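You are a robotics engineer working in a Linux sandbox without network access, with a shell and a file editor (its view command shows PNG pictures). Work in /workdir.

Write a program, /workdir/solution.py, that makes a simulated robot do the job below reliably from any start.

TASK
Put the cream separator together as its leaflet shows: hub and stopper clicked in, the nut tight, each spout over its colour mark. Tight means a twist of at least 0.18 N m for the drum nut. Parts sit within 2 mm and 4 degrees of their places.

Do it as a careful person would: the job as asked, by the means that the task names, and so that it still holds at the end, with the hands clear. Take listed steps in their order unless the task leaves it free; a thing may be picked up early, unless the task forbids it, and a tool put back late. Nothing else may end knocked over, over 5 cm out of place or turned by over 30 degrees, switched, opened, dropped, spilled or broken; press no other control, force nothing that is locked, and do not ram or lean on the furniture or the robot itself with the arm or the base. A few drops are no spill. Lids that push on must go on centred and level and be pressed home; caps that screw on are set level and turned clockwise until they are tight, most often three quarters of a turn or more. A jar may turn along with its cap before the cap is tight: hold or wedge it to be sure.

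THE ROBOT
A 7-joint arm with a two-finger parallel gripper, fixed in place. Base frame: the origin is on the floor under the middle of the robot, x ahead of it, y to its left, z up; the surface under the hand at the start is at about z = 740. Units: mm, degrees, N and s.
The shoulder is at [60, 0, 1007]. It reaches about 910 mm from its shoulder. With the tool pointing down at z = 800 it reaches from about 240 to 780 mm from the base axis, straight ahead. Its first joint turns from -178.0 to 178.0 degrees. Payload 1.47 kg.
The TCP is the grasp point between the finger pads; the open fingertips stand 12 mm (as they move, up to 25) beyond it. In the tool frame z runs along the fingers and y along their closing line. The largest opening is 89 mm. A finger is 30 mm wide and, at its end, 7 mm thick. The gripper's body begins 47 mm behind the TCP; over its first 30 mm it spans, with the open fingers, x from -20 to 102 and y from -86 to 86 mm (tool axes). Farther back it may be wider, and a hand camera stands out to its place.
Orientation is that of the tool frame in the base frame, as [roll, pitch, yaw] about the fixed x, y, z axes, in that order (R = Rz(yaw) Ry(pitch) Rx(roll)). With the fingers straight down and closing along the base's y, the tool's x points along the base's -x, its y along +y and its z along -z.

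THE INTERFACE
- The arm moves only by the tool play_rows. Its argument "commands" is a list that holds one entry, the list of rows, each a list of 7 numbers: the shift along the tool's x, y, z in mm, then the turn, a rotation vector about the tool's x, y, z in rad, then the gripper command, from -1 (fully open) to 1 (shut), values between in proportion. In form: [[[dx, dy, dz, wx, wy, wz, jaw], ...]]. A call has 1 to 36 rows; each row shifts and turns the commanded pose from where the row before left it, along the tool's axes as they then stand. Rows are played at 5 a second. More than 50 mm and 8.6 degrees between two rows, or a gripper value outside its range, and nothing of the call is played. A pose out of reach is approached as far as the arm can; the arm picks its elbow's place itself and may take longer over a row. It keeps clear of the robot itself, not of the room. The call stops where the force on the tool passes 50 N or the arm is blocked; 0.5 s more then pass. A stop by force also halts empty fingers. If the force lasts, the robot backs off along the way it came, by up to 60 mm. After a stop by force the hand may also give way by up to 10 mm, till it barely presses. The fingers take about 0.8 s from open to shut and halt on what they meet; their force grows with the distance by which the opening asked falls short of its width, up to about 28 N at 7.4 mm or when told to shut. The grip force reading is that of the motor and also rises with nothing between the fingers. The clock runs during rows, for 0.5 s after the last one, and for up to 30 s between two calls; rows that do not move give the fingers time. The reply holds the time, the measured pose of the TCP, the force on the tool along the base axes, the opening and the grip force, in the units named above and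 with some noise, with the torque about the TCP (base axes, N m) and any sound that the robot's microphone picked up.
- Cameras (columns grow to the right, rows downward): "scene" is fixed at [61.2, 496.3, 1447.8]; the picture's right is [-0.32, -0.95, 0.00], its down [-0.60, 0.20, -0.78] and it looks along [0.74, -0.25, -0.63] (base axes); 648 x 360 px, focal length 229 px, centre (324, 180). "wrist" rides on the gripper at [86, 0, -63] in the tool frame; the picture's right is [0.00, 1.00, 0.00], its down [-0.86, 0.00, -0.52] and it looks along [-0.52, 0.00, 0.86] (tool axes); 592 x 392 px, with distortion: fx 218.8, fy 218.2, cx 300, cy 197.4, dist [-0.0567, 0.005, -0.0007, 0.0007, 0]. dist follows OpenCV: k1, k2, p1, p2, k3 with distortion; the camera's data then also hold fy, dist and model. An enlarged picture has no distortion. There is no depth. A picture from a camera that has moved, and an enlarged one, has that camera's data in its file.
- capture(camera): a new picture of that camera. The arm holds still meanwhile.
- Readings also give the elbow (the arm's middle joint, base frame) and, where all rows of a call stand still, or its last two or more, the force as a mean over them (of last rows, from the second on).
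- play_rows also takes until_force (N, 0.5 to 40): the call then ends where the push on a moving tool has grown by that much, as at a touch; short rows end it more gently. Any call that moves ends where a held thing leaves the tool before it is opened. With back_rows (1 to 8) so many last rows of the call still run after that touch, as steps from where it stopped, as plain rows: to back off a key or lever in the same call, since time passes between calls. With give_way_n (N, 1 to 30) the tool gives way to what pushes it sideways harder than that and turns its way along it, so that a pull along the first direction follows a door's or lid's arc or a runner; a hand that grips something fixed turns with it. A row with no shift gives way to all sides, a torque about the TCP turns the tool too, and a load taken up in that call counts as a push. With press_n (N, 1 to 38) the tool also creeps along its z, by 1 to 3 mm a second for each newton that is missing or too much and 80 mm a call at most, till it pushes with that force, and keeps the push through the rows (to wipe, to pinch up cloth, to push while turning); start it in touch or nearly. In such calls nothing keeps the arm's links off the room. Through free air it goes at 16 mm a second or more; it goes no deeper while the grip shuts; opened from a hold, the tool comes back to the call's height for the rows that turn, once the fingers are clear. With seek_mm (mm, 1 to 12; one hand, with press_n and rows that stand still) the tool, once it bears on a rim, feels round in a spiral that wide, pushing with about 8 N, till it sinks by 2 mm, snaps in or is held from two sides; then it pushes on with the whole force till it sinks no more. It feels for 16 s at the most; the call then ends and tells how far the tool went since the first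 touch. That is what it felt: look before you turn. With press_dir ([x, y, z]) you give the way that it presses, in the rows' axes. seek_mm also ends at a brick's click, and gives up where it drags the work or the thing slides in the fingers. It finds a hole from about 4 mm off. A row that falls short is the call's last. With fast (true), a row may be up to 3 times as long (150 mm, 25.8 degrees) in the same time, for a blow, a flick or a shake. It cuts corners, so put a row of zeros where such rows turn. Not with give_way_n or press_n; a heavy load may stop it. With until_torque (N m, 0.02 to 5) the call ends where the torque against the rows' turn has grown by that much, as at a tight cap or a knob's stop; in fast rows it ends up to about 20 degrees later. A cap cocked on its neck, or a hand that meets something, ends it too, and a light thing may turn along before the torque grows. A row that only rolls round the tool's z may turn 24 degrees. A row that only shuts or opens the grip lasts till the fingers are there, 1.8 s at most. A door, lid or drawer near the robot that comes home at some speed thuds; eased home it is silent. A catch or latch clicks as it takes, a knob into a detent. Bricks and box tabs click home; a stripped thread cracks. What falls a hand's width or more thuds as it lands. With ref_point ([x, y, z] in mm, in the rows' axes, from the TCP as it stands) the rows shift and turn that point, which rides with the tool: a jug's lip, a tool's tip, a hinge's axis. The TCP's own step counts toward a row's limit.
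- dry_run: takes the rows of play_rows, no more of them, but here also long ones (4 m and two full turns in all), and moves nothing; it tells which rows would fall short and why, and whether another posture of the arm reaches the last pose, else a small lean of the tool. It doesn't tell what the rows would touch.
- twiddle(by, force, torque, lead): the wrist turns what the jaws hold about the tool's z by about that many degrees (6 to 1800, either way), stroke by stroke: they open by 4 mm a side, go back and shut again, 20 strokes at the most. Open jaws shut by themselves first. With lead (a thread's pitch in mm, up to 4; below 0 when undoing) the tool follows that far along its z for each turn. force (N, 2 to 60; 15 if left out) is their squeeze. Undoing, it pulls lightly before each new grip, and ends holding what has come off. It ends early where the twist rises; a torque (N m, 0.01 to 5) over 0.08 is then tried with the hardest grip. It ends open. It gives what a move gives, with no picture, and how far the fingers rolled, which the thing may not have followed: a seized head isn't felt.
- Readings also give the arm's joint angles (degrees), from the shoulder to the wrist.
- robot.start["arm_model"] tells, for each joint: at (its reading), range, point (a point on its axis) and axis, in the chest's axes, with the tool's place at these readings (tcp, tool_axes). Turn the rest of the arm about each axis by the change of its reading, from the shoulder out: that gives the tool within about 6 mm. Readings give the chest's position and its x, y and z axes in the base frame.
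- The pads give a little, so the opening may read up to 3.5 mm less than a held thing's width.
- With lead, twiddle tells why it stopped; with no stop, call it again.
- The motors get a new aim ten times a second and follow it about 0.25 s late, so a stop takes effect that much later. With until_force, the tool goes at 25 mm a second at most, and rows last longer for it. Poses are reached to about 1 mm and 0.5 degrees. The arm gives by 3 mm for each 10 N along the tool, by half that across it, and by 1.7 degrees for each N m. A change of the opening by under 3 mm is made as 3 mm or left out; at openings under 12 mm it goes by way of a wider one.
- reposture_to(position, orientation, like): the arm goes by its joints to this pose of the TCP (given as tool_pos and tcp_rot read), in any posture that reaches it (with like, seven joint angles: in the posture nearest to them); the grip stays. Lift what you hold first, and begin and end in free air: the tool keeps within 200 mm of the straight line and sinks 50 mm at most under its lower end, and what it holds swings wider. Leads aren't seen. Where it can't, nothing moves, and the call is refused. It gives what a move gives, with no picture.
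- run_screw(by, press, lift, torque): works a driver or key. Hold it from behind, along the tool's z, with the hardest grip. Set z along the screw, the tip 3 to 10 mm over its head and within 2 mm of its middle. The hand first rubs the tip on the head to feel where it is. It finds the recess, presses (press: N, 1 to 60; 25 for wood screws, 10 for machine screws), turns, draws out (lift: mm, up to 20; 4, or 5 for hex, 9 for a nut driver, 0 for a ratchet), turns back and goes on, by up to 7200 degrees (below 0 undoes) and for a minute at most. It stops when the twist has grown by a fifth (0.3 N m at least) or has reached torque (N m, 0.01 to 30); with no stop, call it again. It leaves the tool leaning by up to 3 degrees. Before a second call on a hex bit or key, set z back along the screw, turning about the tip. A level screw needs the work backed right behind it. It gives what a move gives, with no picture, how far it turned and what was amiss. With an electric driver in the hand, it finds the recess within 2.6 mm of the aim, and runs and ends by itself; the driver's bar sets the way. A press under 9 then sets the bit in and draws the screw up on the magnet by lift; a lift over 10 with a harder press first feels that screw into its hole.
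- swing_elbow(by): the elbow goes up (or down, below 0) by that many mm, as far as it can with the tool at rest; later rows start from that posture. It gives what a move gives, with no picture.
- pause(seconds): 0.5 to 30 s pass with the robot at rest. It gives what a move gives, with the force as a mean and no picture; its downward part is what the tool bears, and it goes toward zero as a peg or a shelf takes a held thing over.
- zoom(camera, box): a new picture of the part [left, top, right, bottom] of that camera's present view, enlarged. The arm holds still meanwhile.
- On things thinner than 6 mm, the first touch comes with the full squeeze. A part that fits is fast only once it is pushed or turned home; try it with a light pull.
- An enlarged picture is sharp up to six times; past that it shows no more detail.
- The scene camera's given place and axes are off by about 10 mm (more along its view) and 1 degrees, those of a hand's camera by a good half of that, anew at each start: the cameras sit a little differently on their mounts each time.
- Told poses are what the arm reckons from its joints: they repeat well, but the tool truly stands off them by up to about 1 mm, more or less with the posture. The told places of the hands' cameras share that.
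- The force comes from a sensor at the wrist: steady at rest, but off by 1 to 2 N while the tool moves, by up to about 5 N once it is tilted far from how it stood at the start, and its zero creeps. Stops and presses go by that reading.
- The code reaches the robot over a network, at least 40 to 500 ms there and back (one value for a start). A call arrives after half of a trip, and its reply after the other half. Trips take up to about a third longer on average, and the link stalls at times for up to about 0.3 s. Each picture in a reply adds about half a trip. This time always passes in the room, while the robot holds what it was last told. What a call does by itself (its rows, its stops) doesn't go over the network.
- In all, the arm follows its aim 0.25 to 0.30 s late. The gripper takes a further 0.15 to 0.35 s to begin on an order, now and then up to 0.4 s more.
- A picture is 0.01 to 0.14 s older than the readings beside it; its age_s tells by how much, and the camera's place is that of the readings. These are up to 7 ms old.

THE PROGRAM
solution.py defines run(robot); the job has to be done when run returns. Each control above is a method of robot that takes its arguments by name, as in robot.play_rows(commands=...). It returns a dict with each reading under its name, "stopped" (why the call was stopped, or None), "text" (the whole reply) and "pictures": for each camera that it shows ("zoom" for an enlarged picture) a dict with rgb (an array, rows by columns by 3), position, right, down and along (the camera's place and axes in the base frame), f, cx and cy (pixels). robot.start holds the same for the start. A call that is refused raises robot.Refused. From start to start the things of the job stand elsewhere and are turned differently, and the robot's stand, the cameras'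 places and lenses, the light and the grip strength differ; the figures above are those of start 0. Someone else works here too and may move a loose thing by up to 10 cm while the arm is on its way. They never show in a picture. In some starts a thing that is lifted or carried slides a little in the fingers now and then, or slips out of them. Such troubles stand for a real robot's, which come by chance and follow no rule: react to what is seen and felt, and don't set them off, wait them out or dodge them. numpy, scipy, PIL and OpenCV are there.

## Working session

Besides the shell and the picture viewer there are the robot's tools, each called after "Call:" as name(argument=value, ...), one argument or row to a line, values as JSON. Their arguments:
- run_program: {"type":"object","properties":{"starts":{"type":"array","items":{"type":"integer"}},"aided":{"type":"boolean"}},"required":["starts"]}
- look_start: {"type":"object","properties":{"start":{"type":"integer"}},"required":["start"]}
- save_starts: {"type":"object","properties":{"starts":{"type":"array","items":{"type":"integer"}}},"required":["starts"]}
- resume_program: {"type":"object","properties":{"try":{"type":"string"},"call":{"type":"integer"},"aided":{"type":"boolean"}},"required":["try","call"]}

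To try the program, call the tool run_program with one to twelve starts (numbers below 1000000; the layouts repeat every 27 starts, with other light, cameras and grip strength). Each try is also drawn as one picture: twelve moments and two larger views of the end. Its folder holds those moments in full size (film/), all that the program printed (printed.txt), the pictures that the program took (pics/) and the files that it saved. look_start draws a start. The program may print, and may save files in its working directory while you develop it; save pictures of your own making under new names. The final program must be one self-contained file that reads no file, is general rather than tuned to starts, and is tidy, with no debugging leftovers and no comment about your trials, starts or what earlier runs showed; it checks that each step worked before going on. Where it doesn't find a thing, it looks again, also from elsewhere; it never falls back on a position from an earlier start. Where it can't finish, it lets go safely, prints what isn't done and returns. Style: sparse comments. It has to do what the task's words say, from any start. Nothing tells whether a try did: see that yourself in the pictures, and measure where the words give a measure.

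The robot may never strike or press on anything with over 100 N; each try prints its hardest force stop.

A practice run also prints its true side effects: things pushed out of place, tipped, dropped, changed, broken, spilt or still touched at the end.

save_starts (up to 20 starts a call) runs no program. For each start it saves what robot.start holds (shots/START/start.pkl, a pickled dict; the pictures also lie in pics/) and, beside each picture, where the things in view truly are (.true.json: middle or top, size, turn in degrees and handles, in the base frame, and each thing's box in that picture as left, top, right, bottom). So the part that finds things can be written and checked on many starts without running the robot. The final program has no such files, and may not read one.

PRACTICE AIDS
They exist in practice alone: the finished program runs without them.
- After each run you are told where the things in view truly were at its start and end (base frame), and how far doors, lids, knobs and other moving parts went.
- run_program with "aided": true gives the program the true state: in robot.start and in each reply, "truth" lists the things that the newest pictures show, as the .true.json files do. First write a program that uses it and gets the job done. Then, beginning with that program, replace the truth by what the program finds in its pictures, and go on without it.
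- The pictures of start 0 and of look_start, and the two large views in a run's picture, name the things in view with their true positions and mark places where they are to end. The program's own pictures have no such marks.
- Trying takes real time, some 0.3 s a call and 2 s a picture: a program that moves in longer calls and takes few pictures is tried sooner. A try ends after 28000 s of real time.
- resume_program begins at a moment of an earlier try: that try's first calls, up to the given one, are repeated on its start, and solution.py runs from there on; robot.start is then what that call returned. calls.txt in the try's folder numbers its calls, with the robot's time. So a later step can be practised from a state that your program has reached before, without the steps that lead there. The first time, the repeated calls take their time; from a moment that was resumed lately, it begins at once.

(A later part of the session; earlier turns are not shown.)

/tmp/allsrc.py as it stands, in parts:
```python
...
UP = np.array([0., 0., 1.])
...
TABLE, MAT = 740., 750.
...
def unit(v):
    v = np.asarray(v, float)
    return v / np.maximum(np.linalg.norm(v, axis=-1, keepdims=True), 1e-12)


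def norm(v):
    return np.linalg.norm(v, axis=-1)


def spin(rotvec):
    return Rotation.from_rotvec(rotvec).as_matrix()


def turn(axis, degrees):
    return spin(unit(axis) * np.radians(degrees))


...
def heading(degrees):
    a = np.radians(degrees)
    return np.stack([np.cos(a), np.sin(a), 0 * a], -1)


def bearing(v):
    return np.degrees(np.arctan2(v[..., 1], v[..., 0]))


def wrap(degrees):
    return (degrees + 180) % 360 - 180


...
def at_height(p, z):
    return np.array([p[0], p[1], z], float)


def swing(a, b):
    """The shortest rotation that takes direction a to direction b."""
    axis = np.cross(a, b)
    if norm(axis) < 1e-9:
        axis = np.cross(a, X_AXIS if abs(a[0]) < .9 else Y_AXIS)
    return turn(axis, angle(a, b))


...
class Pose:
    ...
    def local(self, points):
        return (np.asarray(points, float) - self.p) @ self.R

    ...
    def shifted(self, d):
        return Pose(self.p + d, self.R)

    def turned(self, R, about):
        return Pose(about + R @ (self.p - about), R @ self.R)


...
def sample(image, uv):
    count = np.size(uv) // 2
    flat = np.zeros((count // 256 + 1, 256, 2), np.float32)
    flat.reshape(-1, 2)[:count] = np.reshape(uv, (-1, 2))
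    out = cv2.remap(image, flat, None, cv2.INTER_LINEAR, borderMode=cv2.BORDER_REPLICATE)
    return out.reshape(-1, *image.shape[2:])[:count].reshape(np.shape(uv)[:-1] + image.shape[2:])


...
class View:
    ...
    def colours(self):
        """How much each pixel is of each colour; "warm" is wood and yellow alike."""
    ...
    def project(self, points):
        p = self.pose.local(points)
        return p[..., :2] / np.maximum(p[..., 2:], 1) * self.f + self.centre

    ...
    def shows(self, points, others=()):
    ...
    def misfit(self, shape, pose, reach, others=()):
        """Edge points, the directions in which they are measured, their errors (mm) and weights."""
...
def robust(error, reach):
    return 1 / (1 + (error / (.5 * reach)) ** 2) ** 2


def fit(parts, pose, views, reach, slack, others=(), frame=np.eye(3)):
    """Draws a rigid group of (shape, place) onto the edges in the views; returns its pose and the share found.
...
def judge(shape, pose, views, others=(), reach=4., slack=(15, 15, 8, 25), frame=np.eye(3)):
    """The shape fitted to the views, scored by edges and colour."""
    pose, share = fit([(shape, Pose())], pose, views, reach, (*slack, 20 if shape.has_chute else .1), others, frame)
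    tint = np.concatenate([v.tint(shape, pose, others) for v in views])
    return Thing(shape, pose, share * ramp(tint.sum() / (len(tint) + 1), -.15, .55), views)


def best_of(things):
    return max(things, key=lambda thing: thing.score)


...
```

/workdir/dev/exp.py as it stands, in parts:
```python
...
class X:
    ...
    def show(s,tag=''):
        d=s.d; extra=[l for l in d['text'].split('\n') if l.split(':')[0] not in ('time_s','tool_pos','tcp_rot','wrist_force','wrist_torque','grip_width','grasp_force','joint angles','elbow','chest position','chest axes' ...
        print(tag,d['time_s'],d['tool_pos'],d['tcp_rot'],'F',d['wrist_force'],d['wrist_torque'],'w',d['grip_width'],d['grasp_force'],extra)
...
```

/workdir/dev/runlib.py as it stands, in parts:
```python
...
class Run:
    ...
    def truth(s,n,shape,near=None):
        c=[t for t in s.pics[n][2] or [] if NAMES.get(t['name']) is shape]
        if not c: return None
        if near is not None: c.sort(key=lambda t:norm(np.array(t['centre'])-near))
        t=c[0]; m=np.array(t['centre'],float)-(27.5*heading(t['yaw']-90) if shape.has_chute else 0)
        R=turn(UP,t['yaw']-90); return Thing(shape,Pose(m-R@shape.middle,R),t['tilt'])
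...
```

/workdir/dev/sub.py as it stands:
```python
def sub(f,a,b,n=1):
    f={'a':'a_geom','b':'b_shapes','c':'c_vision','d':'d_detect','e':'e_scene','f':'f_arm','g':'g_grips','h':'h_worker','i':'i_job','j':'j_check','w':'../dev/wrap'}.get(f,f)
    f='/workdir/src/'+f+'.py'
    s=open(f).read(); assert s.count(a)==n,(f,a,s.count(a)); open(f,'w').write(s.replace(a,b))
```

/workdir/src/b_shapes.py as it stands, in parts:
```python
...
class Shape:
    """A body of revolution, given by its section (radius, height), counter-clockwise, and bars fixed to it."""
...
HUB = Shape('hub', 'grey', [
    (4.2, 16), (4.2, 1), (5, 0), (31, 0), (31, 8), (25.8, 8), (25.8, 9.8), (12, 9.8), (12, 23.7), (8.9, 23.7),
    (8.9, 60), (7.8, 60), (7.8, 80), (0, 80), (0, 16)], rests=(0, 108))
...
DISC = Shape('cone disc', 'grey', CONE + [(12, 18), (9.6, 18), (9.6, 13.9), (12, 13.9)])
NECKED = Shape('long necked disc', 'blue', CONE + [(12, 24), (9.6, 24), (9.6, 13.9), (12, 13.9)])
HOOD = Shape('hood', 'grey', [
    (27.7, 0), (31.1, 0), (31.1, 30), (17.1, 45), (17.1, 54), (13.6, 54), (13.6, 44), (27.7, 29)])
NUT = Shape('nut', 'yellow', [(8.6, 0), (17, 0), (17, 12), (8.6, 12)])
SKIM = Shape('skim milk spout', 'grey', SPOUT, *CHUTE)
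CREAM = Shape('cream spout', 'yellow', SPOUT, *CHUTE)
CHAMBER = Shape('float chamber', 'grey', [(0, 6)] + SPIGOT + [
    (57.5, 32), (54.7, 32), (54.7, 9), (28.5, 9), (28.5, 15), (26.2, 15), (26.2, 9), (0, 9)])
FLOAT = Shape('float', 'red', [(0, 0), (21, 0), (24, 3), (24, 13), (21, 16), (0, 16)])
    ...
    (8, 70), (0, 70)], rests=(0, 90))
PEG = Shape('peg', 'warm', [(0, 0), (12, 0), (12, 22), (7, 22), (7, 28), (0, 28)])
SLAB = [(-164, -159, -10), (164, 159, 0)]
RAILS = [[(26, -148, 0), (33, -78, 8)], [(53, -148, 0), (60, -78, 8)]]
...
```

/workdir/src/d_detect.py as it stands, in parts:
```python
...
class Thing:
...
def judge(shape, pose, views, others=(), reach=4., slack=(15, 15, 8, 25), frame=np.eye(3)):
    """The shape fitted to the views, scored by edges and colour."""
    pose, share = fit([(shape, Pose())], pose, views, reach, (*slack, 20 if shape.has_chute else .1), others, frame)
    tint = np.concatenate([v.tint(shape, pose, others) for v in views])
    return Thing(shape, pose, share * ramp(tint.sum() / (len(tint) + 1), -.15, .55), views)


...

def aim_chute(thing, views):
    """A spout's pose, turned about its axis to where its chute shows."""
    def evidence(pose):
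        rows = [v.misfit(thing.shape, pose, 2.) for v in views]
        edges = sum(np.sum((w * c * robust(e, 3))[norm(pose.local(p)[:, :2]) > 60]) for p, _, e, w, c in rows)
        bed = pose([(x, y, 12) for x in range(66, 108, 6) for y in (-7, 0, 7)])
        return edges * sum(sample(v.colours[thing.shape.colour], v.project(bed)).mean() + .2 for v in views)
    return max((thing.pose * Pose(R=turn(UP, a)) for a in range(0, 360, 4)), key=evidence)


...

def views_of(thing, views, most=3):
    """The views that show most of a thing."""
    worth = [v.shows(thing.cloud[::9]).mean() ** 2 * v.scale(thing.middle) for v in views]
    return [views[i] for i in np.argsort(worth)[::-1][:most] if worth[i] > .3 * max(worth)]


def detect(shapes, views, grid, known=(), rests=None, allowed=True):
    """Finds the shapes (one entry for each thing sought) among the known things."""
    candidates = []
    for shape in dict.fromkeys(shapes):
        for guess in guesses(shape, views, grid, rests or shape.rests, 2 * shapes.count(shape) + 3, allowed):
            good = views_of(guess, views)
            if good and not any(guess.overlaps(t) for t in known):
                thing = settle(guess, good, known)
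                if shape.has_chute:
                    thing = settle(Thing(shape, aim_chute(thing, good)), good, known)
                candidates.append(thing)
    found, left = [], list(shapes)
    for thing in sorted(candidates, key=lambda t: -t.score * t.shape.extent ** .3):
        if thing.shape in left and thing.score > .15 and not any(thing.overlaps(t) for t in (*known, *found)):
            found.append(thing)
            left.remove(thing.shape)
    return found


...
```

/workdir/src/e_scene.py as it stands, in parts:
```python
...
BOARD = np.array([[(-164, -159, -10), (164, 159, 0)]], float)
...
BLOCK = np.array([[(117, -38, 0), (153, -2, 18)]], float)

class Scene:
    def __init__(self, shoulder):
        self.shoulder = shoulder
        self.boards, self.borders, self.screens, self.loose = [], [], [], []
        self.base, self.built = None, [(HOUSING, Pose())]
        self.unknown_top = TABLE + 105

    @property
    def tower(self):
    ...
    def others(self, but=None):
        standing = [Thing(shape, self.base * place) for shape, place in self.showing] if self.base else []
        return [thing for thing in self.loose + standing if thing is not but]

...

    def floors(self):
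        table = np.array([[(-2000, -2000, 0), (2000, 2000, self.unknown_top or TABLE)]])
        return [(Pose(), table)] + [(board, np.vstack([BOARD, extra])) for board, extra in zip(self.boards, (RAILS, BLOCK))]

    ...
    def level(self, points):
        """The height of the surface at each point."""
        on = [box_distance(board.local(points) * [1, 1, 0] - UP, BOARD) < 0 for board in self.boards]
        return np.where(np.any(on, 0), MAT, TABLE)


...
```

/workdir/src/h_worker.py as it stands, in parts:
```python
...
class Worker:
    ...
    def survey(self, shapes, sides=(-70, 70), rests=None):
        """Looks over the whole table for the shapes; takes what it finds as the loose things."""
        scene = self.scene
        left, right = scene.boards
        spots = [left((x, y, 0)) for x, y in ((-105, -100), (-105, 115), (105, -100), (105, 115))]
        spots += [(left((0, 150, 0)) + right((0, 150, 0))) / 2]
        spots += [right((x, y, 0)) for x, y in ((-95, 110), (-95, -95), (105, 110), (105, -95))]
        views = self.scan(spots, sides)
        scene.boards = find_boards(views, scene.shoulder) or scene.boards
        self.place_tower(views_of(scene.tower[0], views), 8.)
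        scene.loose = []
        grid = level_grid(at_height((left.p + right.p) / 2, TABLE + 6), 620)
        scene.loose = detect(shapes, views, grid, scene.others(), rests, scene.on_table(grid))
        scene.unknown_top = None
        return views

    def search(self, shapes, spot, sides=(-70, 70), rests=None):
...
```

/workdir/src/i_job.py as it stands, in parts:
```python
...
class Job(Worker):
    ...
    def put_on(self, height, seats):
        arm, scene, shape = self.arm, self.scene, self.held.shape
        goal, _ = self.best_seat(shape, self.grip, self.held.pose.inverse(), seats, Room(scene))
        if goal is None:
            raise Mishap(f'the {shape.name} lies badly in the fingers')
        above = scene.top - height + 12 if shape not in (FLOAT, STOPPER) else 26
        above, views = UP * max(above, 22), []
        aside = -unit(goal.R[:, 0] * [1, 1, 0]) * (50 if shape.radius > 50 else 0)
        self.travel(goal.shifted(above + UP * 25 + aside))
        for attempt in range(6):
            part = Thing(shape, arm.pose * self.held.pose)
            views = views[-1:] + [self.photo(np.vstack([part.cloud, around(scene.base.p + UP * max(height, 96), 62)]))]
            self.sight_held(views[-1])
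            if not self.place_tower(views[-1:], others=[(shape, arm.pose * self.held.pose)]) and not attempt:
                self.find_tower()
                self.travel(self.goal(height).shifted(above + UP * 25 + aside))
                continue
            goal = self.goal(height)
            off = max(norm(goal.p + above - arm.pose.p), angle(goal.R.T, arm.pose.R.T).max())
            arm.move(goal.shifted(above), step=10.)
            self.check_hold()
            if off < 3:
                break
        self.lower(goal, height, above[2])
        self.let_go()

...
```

View /tmp/m.png

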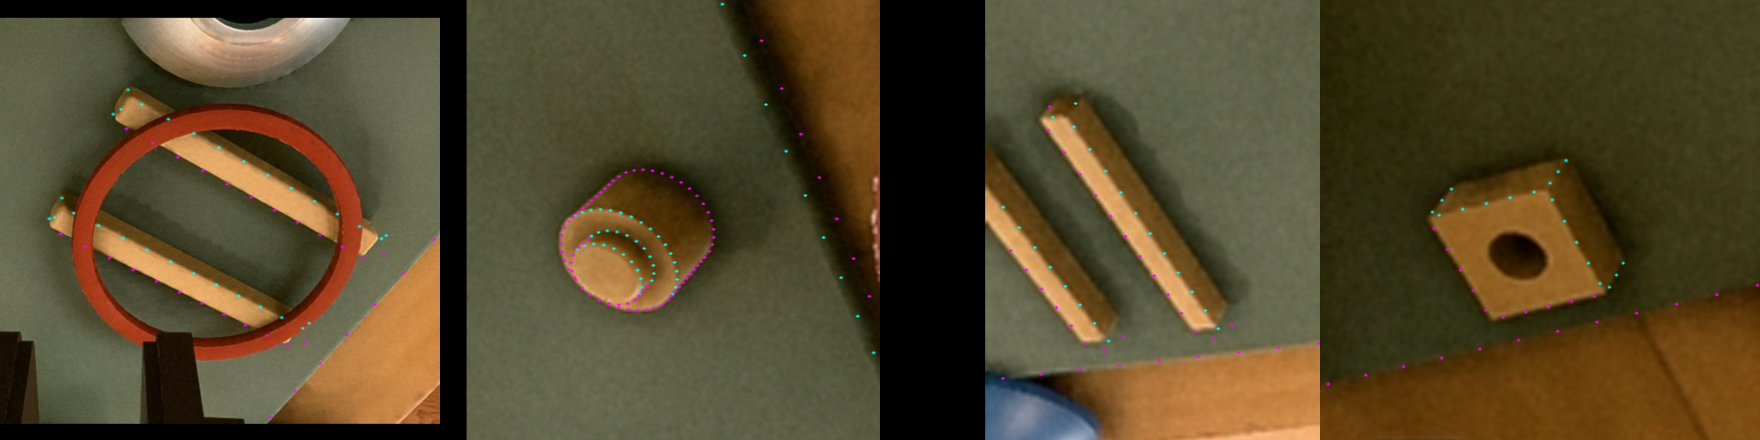

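```bash
cd /workdir && python3 - <<'E'
import sys; sys.path.insert(0,'dev')
from sub import sub
s=open('src/b_shapes.py').read()
a=s.index("PEG = Shape")
s=s[:a]+'''PEG = Shape('peg', 'warm', [(0, 0), (12, 0), (12, 21), (7, 21), (7, 27), (0, 27)])
PEGS = [(x, -10.5, 0) for x in (-129, -43, 43, 129)] + [(x, -111, 0) for x in (-129, -43)]
SLAB = [(-164.5, -159.5, -10), (164.5, 159.5, 0)]
BOARDS = [Shape('drum board', 'green', (), [SLAB, [(26, -144, 0), (32, -78, 8)], [(54, -144, 0), (60, -78, 8)]]),
          Shape('spout board', 'green', (), [SLAB, [(121, -34, 0), (149, -6, 15)]])]

'''
open('src/b_shapes.py','w').write(s)
s=open('src/e_scene.py').read()
a=s.index("PEGS = "); b=s.index("class Scene")
s=s[:a]+s[b:]
open('src/e_scene.py','w').write(s)
sub('e',"[(board, np.vstack([BOARD, extra])) for board, extra in zip(self.boards, (RAILS, BLOCK))]","[(pose, board.bars) for pose, board in zip(self.boards, BOARDS)]")
sub('e',"- UP, BOARD) < 0","- UP, np.array([SLAB])) < 0")
sub('e',"    def floors(self):",'''    def place_boards(self, views):
        groups = [(BOARDS[0], Pose()), *((PEG, Pose(p)) for p in PEGS)], [(BOARDS[1], Pose())]
        for i, parts in enumerate(groups):
            pose, share = fit(parts, self.boards[i], views, 5., (6, 6, .02, .01, 2), self.others())
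            if share > .2:
                self.boards[i] = pose

    def floors(self):''')
sub('h',"        scene.unknown_top = None\n","        scene.unknown_top = None\n        scene.place_boards(views)\n")
E
cat > /tmp/a.py <<'E'
import sys; sys.path.insert(0,'/workdir/dev')
from runlib import *
r=Run('030'); rng=np.random.default_rng(0)
H=[(DISC,n) for n in (152,154,180,182,184,210,212,252,254,284,286)]+[(HUB,78),(HUB,80),(NECKED,320),(NECKED,322),(HOOD,353),(HOOD,355),(NUT,377),(NUT,379),(SKIM,437),(SKIM,439),(SKIM,532),(CREAM,560),(CREAM,562),(CHAMBER,597),(CHAMBER,599),(FLOAT,621),(FLOAT,623),(FLOAT,652),(FLOAT,679)]
def held(shape,pose,view):
    tool=view.tool; pads=tool((0,0,15)); ray=unit(pose(shape.middle)-view.pose.p); slack=(6,3 if shape.radius>50 else .4,6,10)
    f=lambda st,reach=2.5: judge(shape,st,[view],(),reach,slack,tool.R)
    starts=[pose]+[pose.shifted(s*4*tool.R[:,k]) for k in (0,2) for s in (-1,1)]+[pose.turned(turn(tool.R[:,1],a),pads) for a in (-14,-7,7,14)]
    best=best_of([f(s) for s in starts]); po=best.pose
    starts=[po.shifted(ray*d) for d in(-5,-2.5,2.5,5)]+[po*Pose(R=turn(UP,a)) for a in (-4,-1.5,1.5,4) if shape.has_chute]
    return best,best_of([best]+[f(s,1.2) for s in starts])
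t0=time.time()
for sh,n in H:
    v=r[n]; t=r.truth(n,sh,v.tool((0,0,20))); po=t.pose.shifted([-1,0,0]); o=[]
    for k in range(3):
        st=po.shifted(v.tool.R@(rng.normal(size=3)*[2.5,.3,2.5])).turned(turn(v.tool.R[:,1],rng.normal()*4),v.tool((0,0,15)))*Pose(R=turn(UP,rng.normal()*3))
        a,b=held(sh,st,v); o.append('%4.1f>%4.1f %.2f t%.1f%s'%(norm(a.middle-po(sh.middle)),norm(b.middle-po(sh.middle)),b.score,b.pose.tilt,' y%.1f'%wrap(bearing(b.pose.R[:,0])-bearing(po.R[:,0])) if sh.has_chute else ''))
    print(sh.name[:5],n,t.score,' | '.join(o))
print((time.time()-t0)/len(H)/3)
E
time python3 /tmp/a.py
```

```text
cone  152 0  0.4> 0.5 0.63 t0.7 |  0.3> 0.3 0.62 t0.6 |  2.4> 0.3 0.60 t0.5
cone  154 1  0.4> 0.4 0.73 t0.3 |  0.7> 0.2 0.71 t0.5 |  0.3> 0.3 0.68 t0.5
cone  180 1  0.9> 0.6 0.67 t1.3 |  0.8> 0.8 0.65 t1.0 |  5.6> 5.9 0.57 t1.5
cone  182 0  1.3> 1.2 0.57 t3.8 |  0.4> 0.4 0.70 t0.2 |  0.2> 0.2 0.71 t0.1
cone  184 0  0.8> 0.9 0.72 t0.2 |  0.9> 1.1 0.56 t4.6 |  0.7> 0.9 0.75 t0.1
cone  210 0  1.9> 0.9 0.73 t0.1 |  0.7> 1.0 0.73 t0.1 |  0.7> 0.7 0.74 t0.0
cone  212 0  0.4> 0.3 0.74 t0.5 |  0.2> 0.3 0.76 t0.6 |  0.2> 0.3 0.76 t0.5
cone  252 0  0.7> 0.7 0.71 t0.4 |  0.8> 0.7 0.72 t0.3 |  5.1> 4.9 0.57 t0.6
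cone  254 1  0.3> 0.3 0.71 t0.6 |  0.4> 0.4 0.70 t0.5 |  0.3> 0.3 0.70 t0.6
cone  284 0  1.9> 0.7 0.49 t6.0 |  0.8> 0.8 0.70 t0.3 |  0.8> 0.8 0.69 t0.1
cone  286 1  1.1> 1.1 0.75 t0.7 |  0.9> 1.1 0.74 t0.7 |  1.1> 1.1 0.75 t0.8
hub 78 1  0.7> 0.7 0.66 t1.0 |  0.9> 0.9 0.65 t1.0 |  1.0> 1.0 0.68 t0.5
hub 80 1  0.8> 0.8 0.67 t0.6 |  0.8> 0.7 0.66 t0.4 |  0.8> 0.9 0.68 t0.7
long  320 1  0.4> 1.1 0.68 t2.5 |  0.2> 0.2 0.67 t1.5 |  0.1> 0.3 0.68 t1.6
long  322 1  3.0> 3.0 0.50 t3.6 |  1.1> 0.8 0.68 t1.8 |  0.9> 0.9 0.68 t1.6
hood 353 0  0.6> 0.6 0.76 t0.1 |  0.5> 0.6 0.75 t0.1 |  0.6> 0.6 0.76 t0.1
hood 355 1  0.8> 0.8 0.73 t0.8 |  0.7> 0.8 0.73 t0.8 |  0.6> 0.7 0.71 t0.6
nut 377 1  0.6> 0.7 0.71 t1.3 |  0.5> 0.6 0.73 t1.2 |  0.4> 0.4 0.73 t1.3
nut 379 1  9.6> 4.6 0.51 t13.4 |  0.6> 0.6 0.76 t0.6 |  0.6> 1.2 0.75 t0.5
skim  437 1  0.8> 0.8 0.64 t1.4 y-0.1 |  0.7> 0.7 0.64 t1.4 y-0.1 |  0.8> 0.8 0.64 t1.4 y-0.1
skim  439 1  0.6> 0.6 0.60 t0.8 y1.0 |  0.7> 1.5 0.66 t0.4 y0.3 |  0.7> 0.8 0.65 t0.5 y-0.1
skim  532 0  0.8> 0.8 0.72 t0.4 y1.9 |  0.8> 0.8 0.73 t0.3 y2.9 |  0.8> 0.8 0.72 t0.3 y3.1
cream 560 1  0.9> 0.9 0.68 t1.2 y-0.2 |  0.9> 0.9 0.67 t1.1 y-0.3 |  0.9> 0.9 0.68 t1.1 y-0.3
cream 562 0  0.8> 0.8 0.69 t0.2 y-0.2 |  0.8> 0.8 0.62 t0.1 y11.0 |  0.8> 0.8 0.69 t0.2 y-0.2
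float 597 1  1.1> 0.4 0.66 t0.6 |  0.4> 0.4 0.65 t0.6 |  0.4> 0.4 0.65 t0.7
float 599 0  0.3> 0.3 0.70 t0.3 |  0.3> 0.3 0.70 t0.3 |  0.3> 0.3 0.69 t0.3
float 621 3  0.7> 0.7 0.72 t4.5 |  0.7> 0.7 0.71 t3.4 |  0.5> 0.8 0.72 t3.9
float 623 3  0.8> 0.8 0.75 t3.7 |  0.4> 0.4 0.76 t4.2 |  0.6> 0.6 0.75 t4.0
float 652 0  1.2> 2.3 0.74 t0.6 |  0.5> 0.5 0.74 t2.2 |  0.4> 2.1 0.73 t0.1
float 679 1  1.5> 1.3 0.74 t0.7 |  0.6> 0.6 0.71 t3.5 |  1.6> 1.2 0.74 t1.1
0.15080135133531358
real	0m14.261s
user	0m14.096s
sys	0m0.364s
```

```bash
cd /workdir && python3 - <<'E'
import sys; sys.path.insert(0,'dev')
from sub import sub
sub('d','''def aim_chute(thing, views):''','''def polish(shape, pose, views, others, slack, frame=np.eye(3), tries=36):
    """Fits from many starts near the pose, since neighbouring edges are easily taken for one another."""
    random = np.random.default_rng(0)
    best = judge(shape, pose, views, others, 2.5, slack, frame)
    ray = frame @ (unit(pose(shape.middle) - views[0].pose.p) @ frame * np.minimum(np.array(slack[:3]) / 3, 1))
    for i in range(tries):
        start, size = (best.pose, .5) if i % 3 else (pose, 1.)
        x = size * random.normal(size=7)
        start = start.shifted(frame @ (x[:3] * slack[:3] / 3) + 5 * x[3] * ray)
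        start = start.turned(turn([x[4], x[5], 0], .6 * slack[3] * norm(x[4:6])), start(shape.middle))
        thing = judge(shape, start * Pose(R=turn(UP, 6 * x[6] * shape.has_chute)), views, others, 2.5 * size, slack, frame)
        best = best_of([best, thing])
    return best


def aim_chute(thing, views):''')
E
python3 - <<'E'
s=open('/tmp/a.py').read()
a=s.index('def held'); b=s.index('t0=time')
s=s[:a]+'''def held(shape,pose,view):
    tool=view.tool; slack=(6,3 if shape.radius>50 else .4,6,8)
    return polish(shape,pose,[view],(),slack,tool.R)
'''+s[b:]
s=s.replace("range(3)","range(6)").replace("a,b=held","b=held").replace("o.append('%4.1f>%4.1f %.2f t%.1f%s'%(norm(a.middle-po(sh.middle)),","o.append('%3.1f %.2f t%.0f%s'%(").replace("/3)","/6)")
open('/tmp/a.py','w').write(s)
E
python3 /tmp/a.py
```

```text
cone  152 0 0.5 0.63 t1 | 0.5 0.62 t1 | 6.1 0.43 t15 | 0.5 0.64 t1 | 0.5 0.65 t1 | 0.5 0.63 t1
cone  154 1 0.3 0.70 t1 | 0.3 0.70 t0 | 0.3 0.68 t0 | 0.2 0.72 t0 | 0.4 0.71 t0 | 0.4 0.68 t0
cone  180 1 0.6 0.68 t1 | 0.7 0.67 t1 | 0.6 0.66 t1 | 0.6 0.66 t1 | 0.5 0.69 t2 | 0.7 0.66 t1
cone  182 0 0.4 0.71 t0 | 0.3 0.72 t0 | 0.3 0.70 t0 | 0.4 0.71 t0 | 0.4 0.71 t0 | 0.4 0.71 t0
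cone  184 0 0.9 0.73 t0 | 1.2 0.72 t0 | 0.9 0.71 t0 | 1.1 0.71 t0 | 1.0 0.72 t0 | 1.0 0.70 t0
cone  210 0 0.8 0.74 t0 | 0.8 0.73 t0 | 0.9 0.73 t0 | 0.9 0.74 t0 | 0.8 0.74 t0 | 0.8 0.74 t0
cone  212 0 0.3 0.74 t1 | 0.2 0.74 t1 | 0.3 0.75 t0 | 0.1 0.74 t1 | 0.2 0.76 t1 | 0.2 0.75 t1
cone  252 0 0.8 0.71 t0 | 0.7 0.72 t0 | 0.8 0.72 t0 | 0.8 0.72 t0 | 0.7 0.72 t0 | 0.7 0.72 t0
cone  254 1 0.3 0.71 t1 | 0.3 0.68 t0 | 0.4 0.70 t1 | 0.3 0.70 t1 | 0.3 0.70 t0 | 0.3 0.71 t0
cone  284 0 1.6 0.57 t5 | 0.8 0.72 t0 | 0.9 0.72 t0 | 0.9 0.70 t0 | 0.9 0.72 t0 | 0.9 0.70 t0
cone  286 1 1.2 0.74 t1 | 1.1 0.75 t1 | 0.9 0.75 t0 | 1.2 0.75 t1 | 1.1 0.75 t1 | 1.3 0.75 t1
hub 78 1 1.1 0.67 t0 | 1.0 0.66 t1 | 1.0 0.68 t0 | 0.7 0.65 t1 | 4.3 0.30 t7 | 0.7 0.66 t1
hub 80 1 4.5 0.62 t7 | 0.9 0.69 t0 | 0.9 0.67 t1 | 0.8 0.69 t0 | 1.2 0.69 t1 | 1.0 0.69 t1
long  320 1 1.1 0.68 t3 | 0.9 0.68 t3 | 0.3 0.69 t1 | 1.0 0.68 t1 | 0.3 0.69 t1 | 1.0 0.68 t0
long  322 1 0.6 0.70 t3 | 1.0 0.69 t2 | 0.6 0.69 t2 | 0.6 0.69 t2 | 0.6 0.69 t2 | 1.0 0.70 t2
hood 353 0 0.6 0.76 t0 | 0.6 0.74 t0 | 0.6 0.78 t0 | 0.6 0.76 t0 | 0.6 0.75 t0 | 0.6 0.74 t0
hood 355 1 0.8 0.73 t1 | 0.7 0.74 t1 | 0.7 0.74 t1 | 0.6 0.73 t1 | 0.8 0.73 t1 | 0.8 0.73 t1
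nut 377 1 0.4 0.73 t1 | 0.4 0.73 t1 | 0.4 0.72 t1 | 0.8 0.72 t1 | 0.7 0.73 t1 | 0.4 0.71 t1
nut 379 1 1.0 0.79 t1 | 1.4 0.78 t0 | 0.7 0.78 t1 | 0.6 0.76 t1 | 1.2 0.76 t0 | 1.2 0.75 t1
skim  437 1 0.8 0.60 t1 y-14.1 | 0.8 0.64 t1 y-0.1 | 0.8 0.64 t1 y-0.1 | 0.8 0.64 t1 y-0.1 | 0.8 0.62 t1 y2.2 | 1.0 0.62 t2 y3.6
skim  439 1 0.5 0.58 t0 y-2.1 | 0.6 0.58 t1 y-16.8 | 0.7 0.62 t1 y3.9 | 0.6 0.62 t0 y0.0 | 0.6 0.60 t1 y1.0 | 0.6 0.57 t1 y-16.7
skim  532 0 0.8 0.72 t0 y1.9 | 0.8 0.72 t0 y-2.5 | 0.8 0.72 t0 y-6.7 | 0.8 0.71 t0 y-3.3 | 0.8 0.73 t0 y2.5 | 0.8 0.72 t0 y8.2
cream 560 1 0.9 0.59 t1 y10.0 | 0.9 0.68 t1 y-0.3 | 0.9 0.68 t1 y-0.3 | 0.9 0.68 t1 y-0.3 | 0.9 0.68 t1 y-0.2 | 0.9 0.68 t1 y-0.3
cream 562 0 0.8 0.69 t0 y-0.2 | 0.8 0.69 t0 y-0.1 | 0.8 0.69 t0 y-0.2 | 0.8 0.69 t0 y-0.2 | 0.8 0.69 t0 y-0.2 | 0.8 0.69 t0 y-0.1
float 597 1 0.4 0.66 t1 | 0.4 0.65 t1 | 0.4 0.65 t1 | 0.4 0.65 t1 | 0.4 0.66 t1 | 0.4 0.66 t1
float 599 0 0.3 0.69 t0 | 0.5 0.67 t0 | 0.3 0.70 t0 | 0.3 0.69 t0 | 0.6 0.68 t0 | 0.3 0.71 t0
float 621 3 0.9 0.71 t4 | 1.2 0.72 t6 | 1.4 0.73 t4 | 0.7 0.72 t4 | 1.1 0.72 t4 | 0.8 0.73 t4
float 623 3 0.7 0.78 t4 | 0.7 0.77 t4 | 0.6 0.78 t4 | 0.6 0.77 t4 | 0.6 0.76 t4 | 0.6 0.76 t4
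float 652 0 1.7 0.74 t0 | 2.2 0.74 t0 | 0.4 0.74 t2 | 1.6 0.74 t0 | 0.4 0.74 t2 | 1.7 0.74 t0
float 679 1 1.3 0.75 t1 | 1.5 0.75 t1 | 1.2 0.76 t1 | 1.4 0.75 t1 | 1.3 0.76 t1 | 1.3 0.75 t1
0.3860235730806987
```

```bash
cd /workdir && python3 - <<'E'
import sys; sys.path.insert(0,'dev')
from sub import sub
s=open('src/d_detect.py').read()
a=s.index('def polish'); b=s.index('def views_of')
s=s[:a]+'''def polish(shape, pose, views, others, slack, frame=np.eye(3), tries=30):
    """Fits from many starts near the pose, since neighbouring edges are easily taken for one another."""
    random = np.random.default_rng(0)
    best = judge(shape, pose, views, others, 2.5, slack, frame)
    ray = frame @ (unit(pose(shape.middle) - views[0].pose.p) @ frame * np.minimum(np.array(slack[:3]) / 3, 1))
    for i in range(3 * tries):
        if i >= tries and best.score > .62:
            break
        start, size = (best.pose, .5) if i % 2 else (pose, 1.)
        x = size * random.normal(size=6)
        start = start.shifted(frame @ (x[:3] * slack[:3] / 3) + 5 * x[3] * ray)
        start = start.turned(spin(start.R[:, :2] @ np.radians(.6 * slack[3] * x[4:])), start(shape.middle))
        best = best_of([best, judge(shape, start, views, others, 2.5 * size, slack, frame)])
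    return best


def aim_chute(thing, views, others=(), span=12.):
    """Turns a spout about its axis to where its chute shows; tells whether it does show."""
    step = max(span / 45, .5)

    def evidence(pose):
        rows = [v.misfit(thing.shape, pose, 1.2 * step, others) for v in views]
        edges = sum(np.sum((w * c * robust(e, 2 * step))[norm(pose.local(p)[:, :2]) > 60]) for p, _, e, w, c in rows)
        bed = pose([(x, y, 14) for x in range(62, 110, 6) for y in (-7, 0, 7)])
        tint = np.concatenate([sample(v.colours[thing.shape.colour], v.project(bed[v.shows(bed)])) for v in views])
        return edges * tint.sum() / (len(tint) + 1)

    poses = [thing.pose * Pose(R=turn(UP, a)) for a in np.arange(-span, span + step, step)]
    scores = np.convolve([evidence(pose) for pose in poses], [.25, .5, .25], 'same')
    if scores.max() < 5:
        return False
    thing.pose = poses[np.argmax(scores)]
    return step == .5 or aim_chute(thing, views, others)


def settle(thing, views, others=(), levels=(TABLE, MAT, MAT + 8), tries=0):
    """Fits a thing as standing on one of the levels, and as leaning any way; keeps the best."""
    shape, pose = thing
    poses = [pose] + [pose.turned(turn(heading(a), 16), thing.middle) for a in range(0, 360, 72)]
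    leaning = best_of([judge(shape, start, views, others) for start in poses])
    fits = [leaning, polish(shape, leaning.pose, views, others, (6, 6, 6, 8), tries=tries)] if tries else [leaning]
    for z in levels if leaning.pose.tilt < 25 else ():
        for start in (thing, leaning):
            upright = Pose(at_height(start.middle, z), swing(start.pose.axis, UP) @ start.pose.R)
            fits.append(judge(shape, upright, views, others, slack=(15, 15, .05, .03)))
            fits[-1].score *= 1.07
    best = best_of(fits)
    best.pose = Pose(best.pose.p, swing(pose.axis, best.pose.axis) @ pose.R)
    return best


'''+s[b:]
open('src/d_detect.py','w').write(s)
sub('d',"(*slack, 20 if shape.has_chute else .1)","(*slack, .02)")
sub('d',"""                if shape.has_chute:
                    thing = settle(Thing(shape, aim_chute(thing, good)), good, known)
""","""                if shape.has_chute:
                    shown = aim_chute(thing, good, known, 180.)
                    thing = settle(thing, good, known)
                    thing.score *= 1 if shown else .6
""")
E
python3 - <<'E'
s=open('/tmp/a.py').read()
s=s.replace("    return polish(shape,pose,[view],(),slack,tool.R)","    t=polish(shape,pose,[view],(),slack,tool.R)\n    if shape.has_chute: t.score+=aim_chute(t,[view])\n    return t")
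s=s.replace("    print(sh.name","    if sh.has_chute or max(float(x[:3]) for x in o)>1.5: print(sh.name")
open('/tmp/a.py','w').write(s)
E
python3 /tmp/a.py; cat dev/data.py
```

```text
cone  252 0 0.8 0.71 t0 | 0.7 0.72 t0 | 0.8 0.72 t0 | 0.8 0.72 t0 | 0.7 0.72 t0 | 7.0 0.52 t13
cone  286 1 3.0 0.49 t12 | 1.2 0.74 t1 | 1.1 0.75 t1 | 1.2 0.74 t1 | 1.1 0.75 t1 | 1.2 0.76 t1
skim  437 1 1.1 1.58 t1 y0.1 | 0.8 1.59 t2 y-0.1 | 0.7 1.64 t1 y-0.3 | 0.9 1.62 t1 y-0.2 | 0.7 1.62 t1 y-0.2 | 1.1 1.63 t1 y0.1
skim  439 1 1.3 1.62 t0 y1.3 | 0.7 1.61 t1 y0.1 | 0.6 1.63 t1 y2.1 | 1.0 1.61 t0 y0.3 | 0.7 1.59 t1 y2.5 | 0.7 1.62 t1 y-0.2
skim  532 0 0.8 0.71 t0 y1.6 | 0.9 0.71 t0 y-0.1 | 0.8 0.71 t0 y-1.9 | 0.8 0.72 t0 y4.3 | 0.8 0.73 t0 y3.0 | 0.8 0.71 t0 y1.8
cream 560 1 0.9 1.61 t1 y-0.2 | 0.9 1.58 t1 y-0.4 | 0.9 1.59 t1 y-0.5 | 0.9 1.59 t1 y0.0 | 0.9 1.57 t1 y-0.4 | 0.9 1.57 t1 y-0.4
cream 562 0 0.8 1.58 t0 y-0.0 | 0.8 1.62 t0 y-0.4 | 0.8 1.67 t0 y-0.1 | 0.8 1.62 t0 y0.4 | 0.8 1.64 t1 y-0.8 | 0.8 1.60 t0 y-0.3
float 621 3 1.3 0.72 t3 | 1.8 0.71 t5 | 1.2 0.71 t6 | 1.0 0.71 t3 | 0.6 0.73 t4 | 0.9 0.72 t4
float 652 0 1.7 0.74 t0 | 1.9 0.74 t1 | 1.8 0.73 t0 | 1.6 0.74 t0 | 0.4 0.74 t2 | 1.7 0.74 t0
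float 679 1 1.4 0.75 t1 | 1.6 0.75 t1 | 1.2 0.76 t1 | 1.4 0.75 t1 | 1.2 0.76 t1 | 1.4 0.75 t1
0.4754373656378852
from tools import *
import os
def folder(s): return [d for d in sorted(glob.glob(f'/workdir/runs/*_start{s}')) if os.path.exists(d+'/data.pkl')][0]
def load(s, fix=True):
    out,tr,st=pickle.load(open(folder(s)+'/data.pkl','rb'))
    cam=Camera(st); V={t:View(p,cam,w) for t,p,w in out}
    if fix and os.path.exists(f'/workdir/dev/fix{s}.pkl'):
        p,R=pickle.load(open(f'/workdir/dev/fix{s}.pkl','rb')); cam.fix=Pose(p,R)
    return cam,V,tr,st
N={'separator housing':HOUSING,'rubber gasket':GASKET,'cone disc':DISC,'long necked disc':NECKED,'drum hood':HOOD,'skim milk spout':SKIM,'cream spout':CREAM,'float chamber':CHAMBER,'hollow float':FLOAT,'milk bowl':BOWL,'drum nut':NUT,'drum hub':HUB,'milk stopper':STOPPER}
ALL=[HOUSING,HUB,GASKET]+[DISC]*5+[NECKED,HOOD,NUT,SKIM,CREAM,CHAMBER,FLOAT,BOWL,STOPPER]
def tmid(t):
    c=np.array(t['centre'])
    return c-27.5*heading(t['yaw']-90) if N.get(t['name']) in(SKIM,CREAM) else c
def compare(found,tr):
    out=[]
    for t in tr:
        if t['name'] not in N: continue
        sh=N[t['name']]; c=[f for f in found if f.shape is sh]
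        if not c: out.append('%s:MISSING'%sh.name[:6]); continue
        f=min(c,key=lambda f:norm(f.middle-tmid(t))); d=norm(f.middle-tmid(t)); dt=abs(f.pose.tilt-t['tilt'])
        dy=abs(wrap(bearing(f.pose.R[:,0])-t['yaw']+90)) if len(sh.lines) else 0
        if d>4.5 or dt>8 or dy>4: out.append('%s:d%.0f t%.0f/%.0f y%.0f s%.2f'%(sh.name[:6],d,f.pose.tilt,t['tilt'],dy,f.score))
    return out
```

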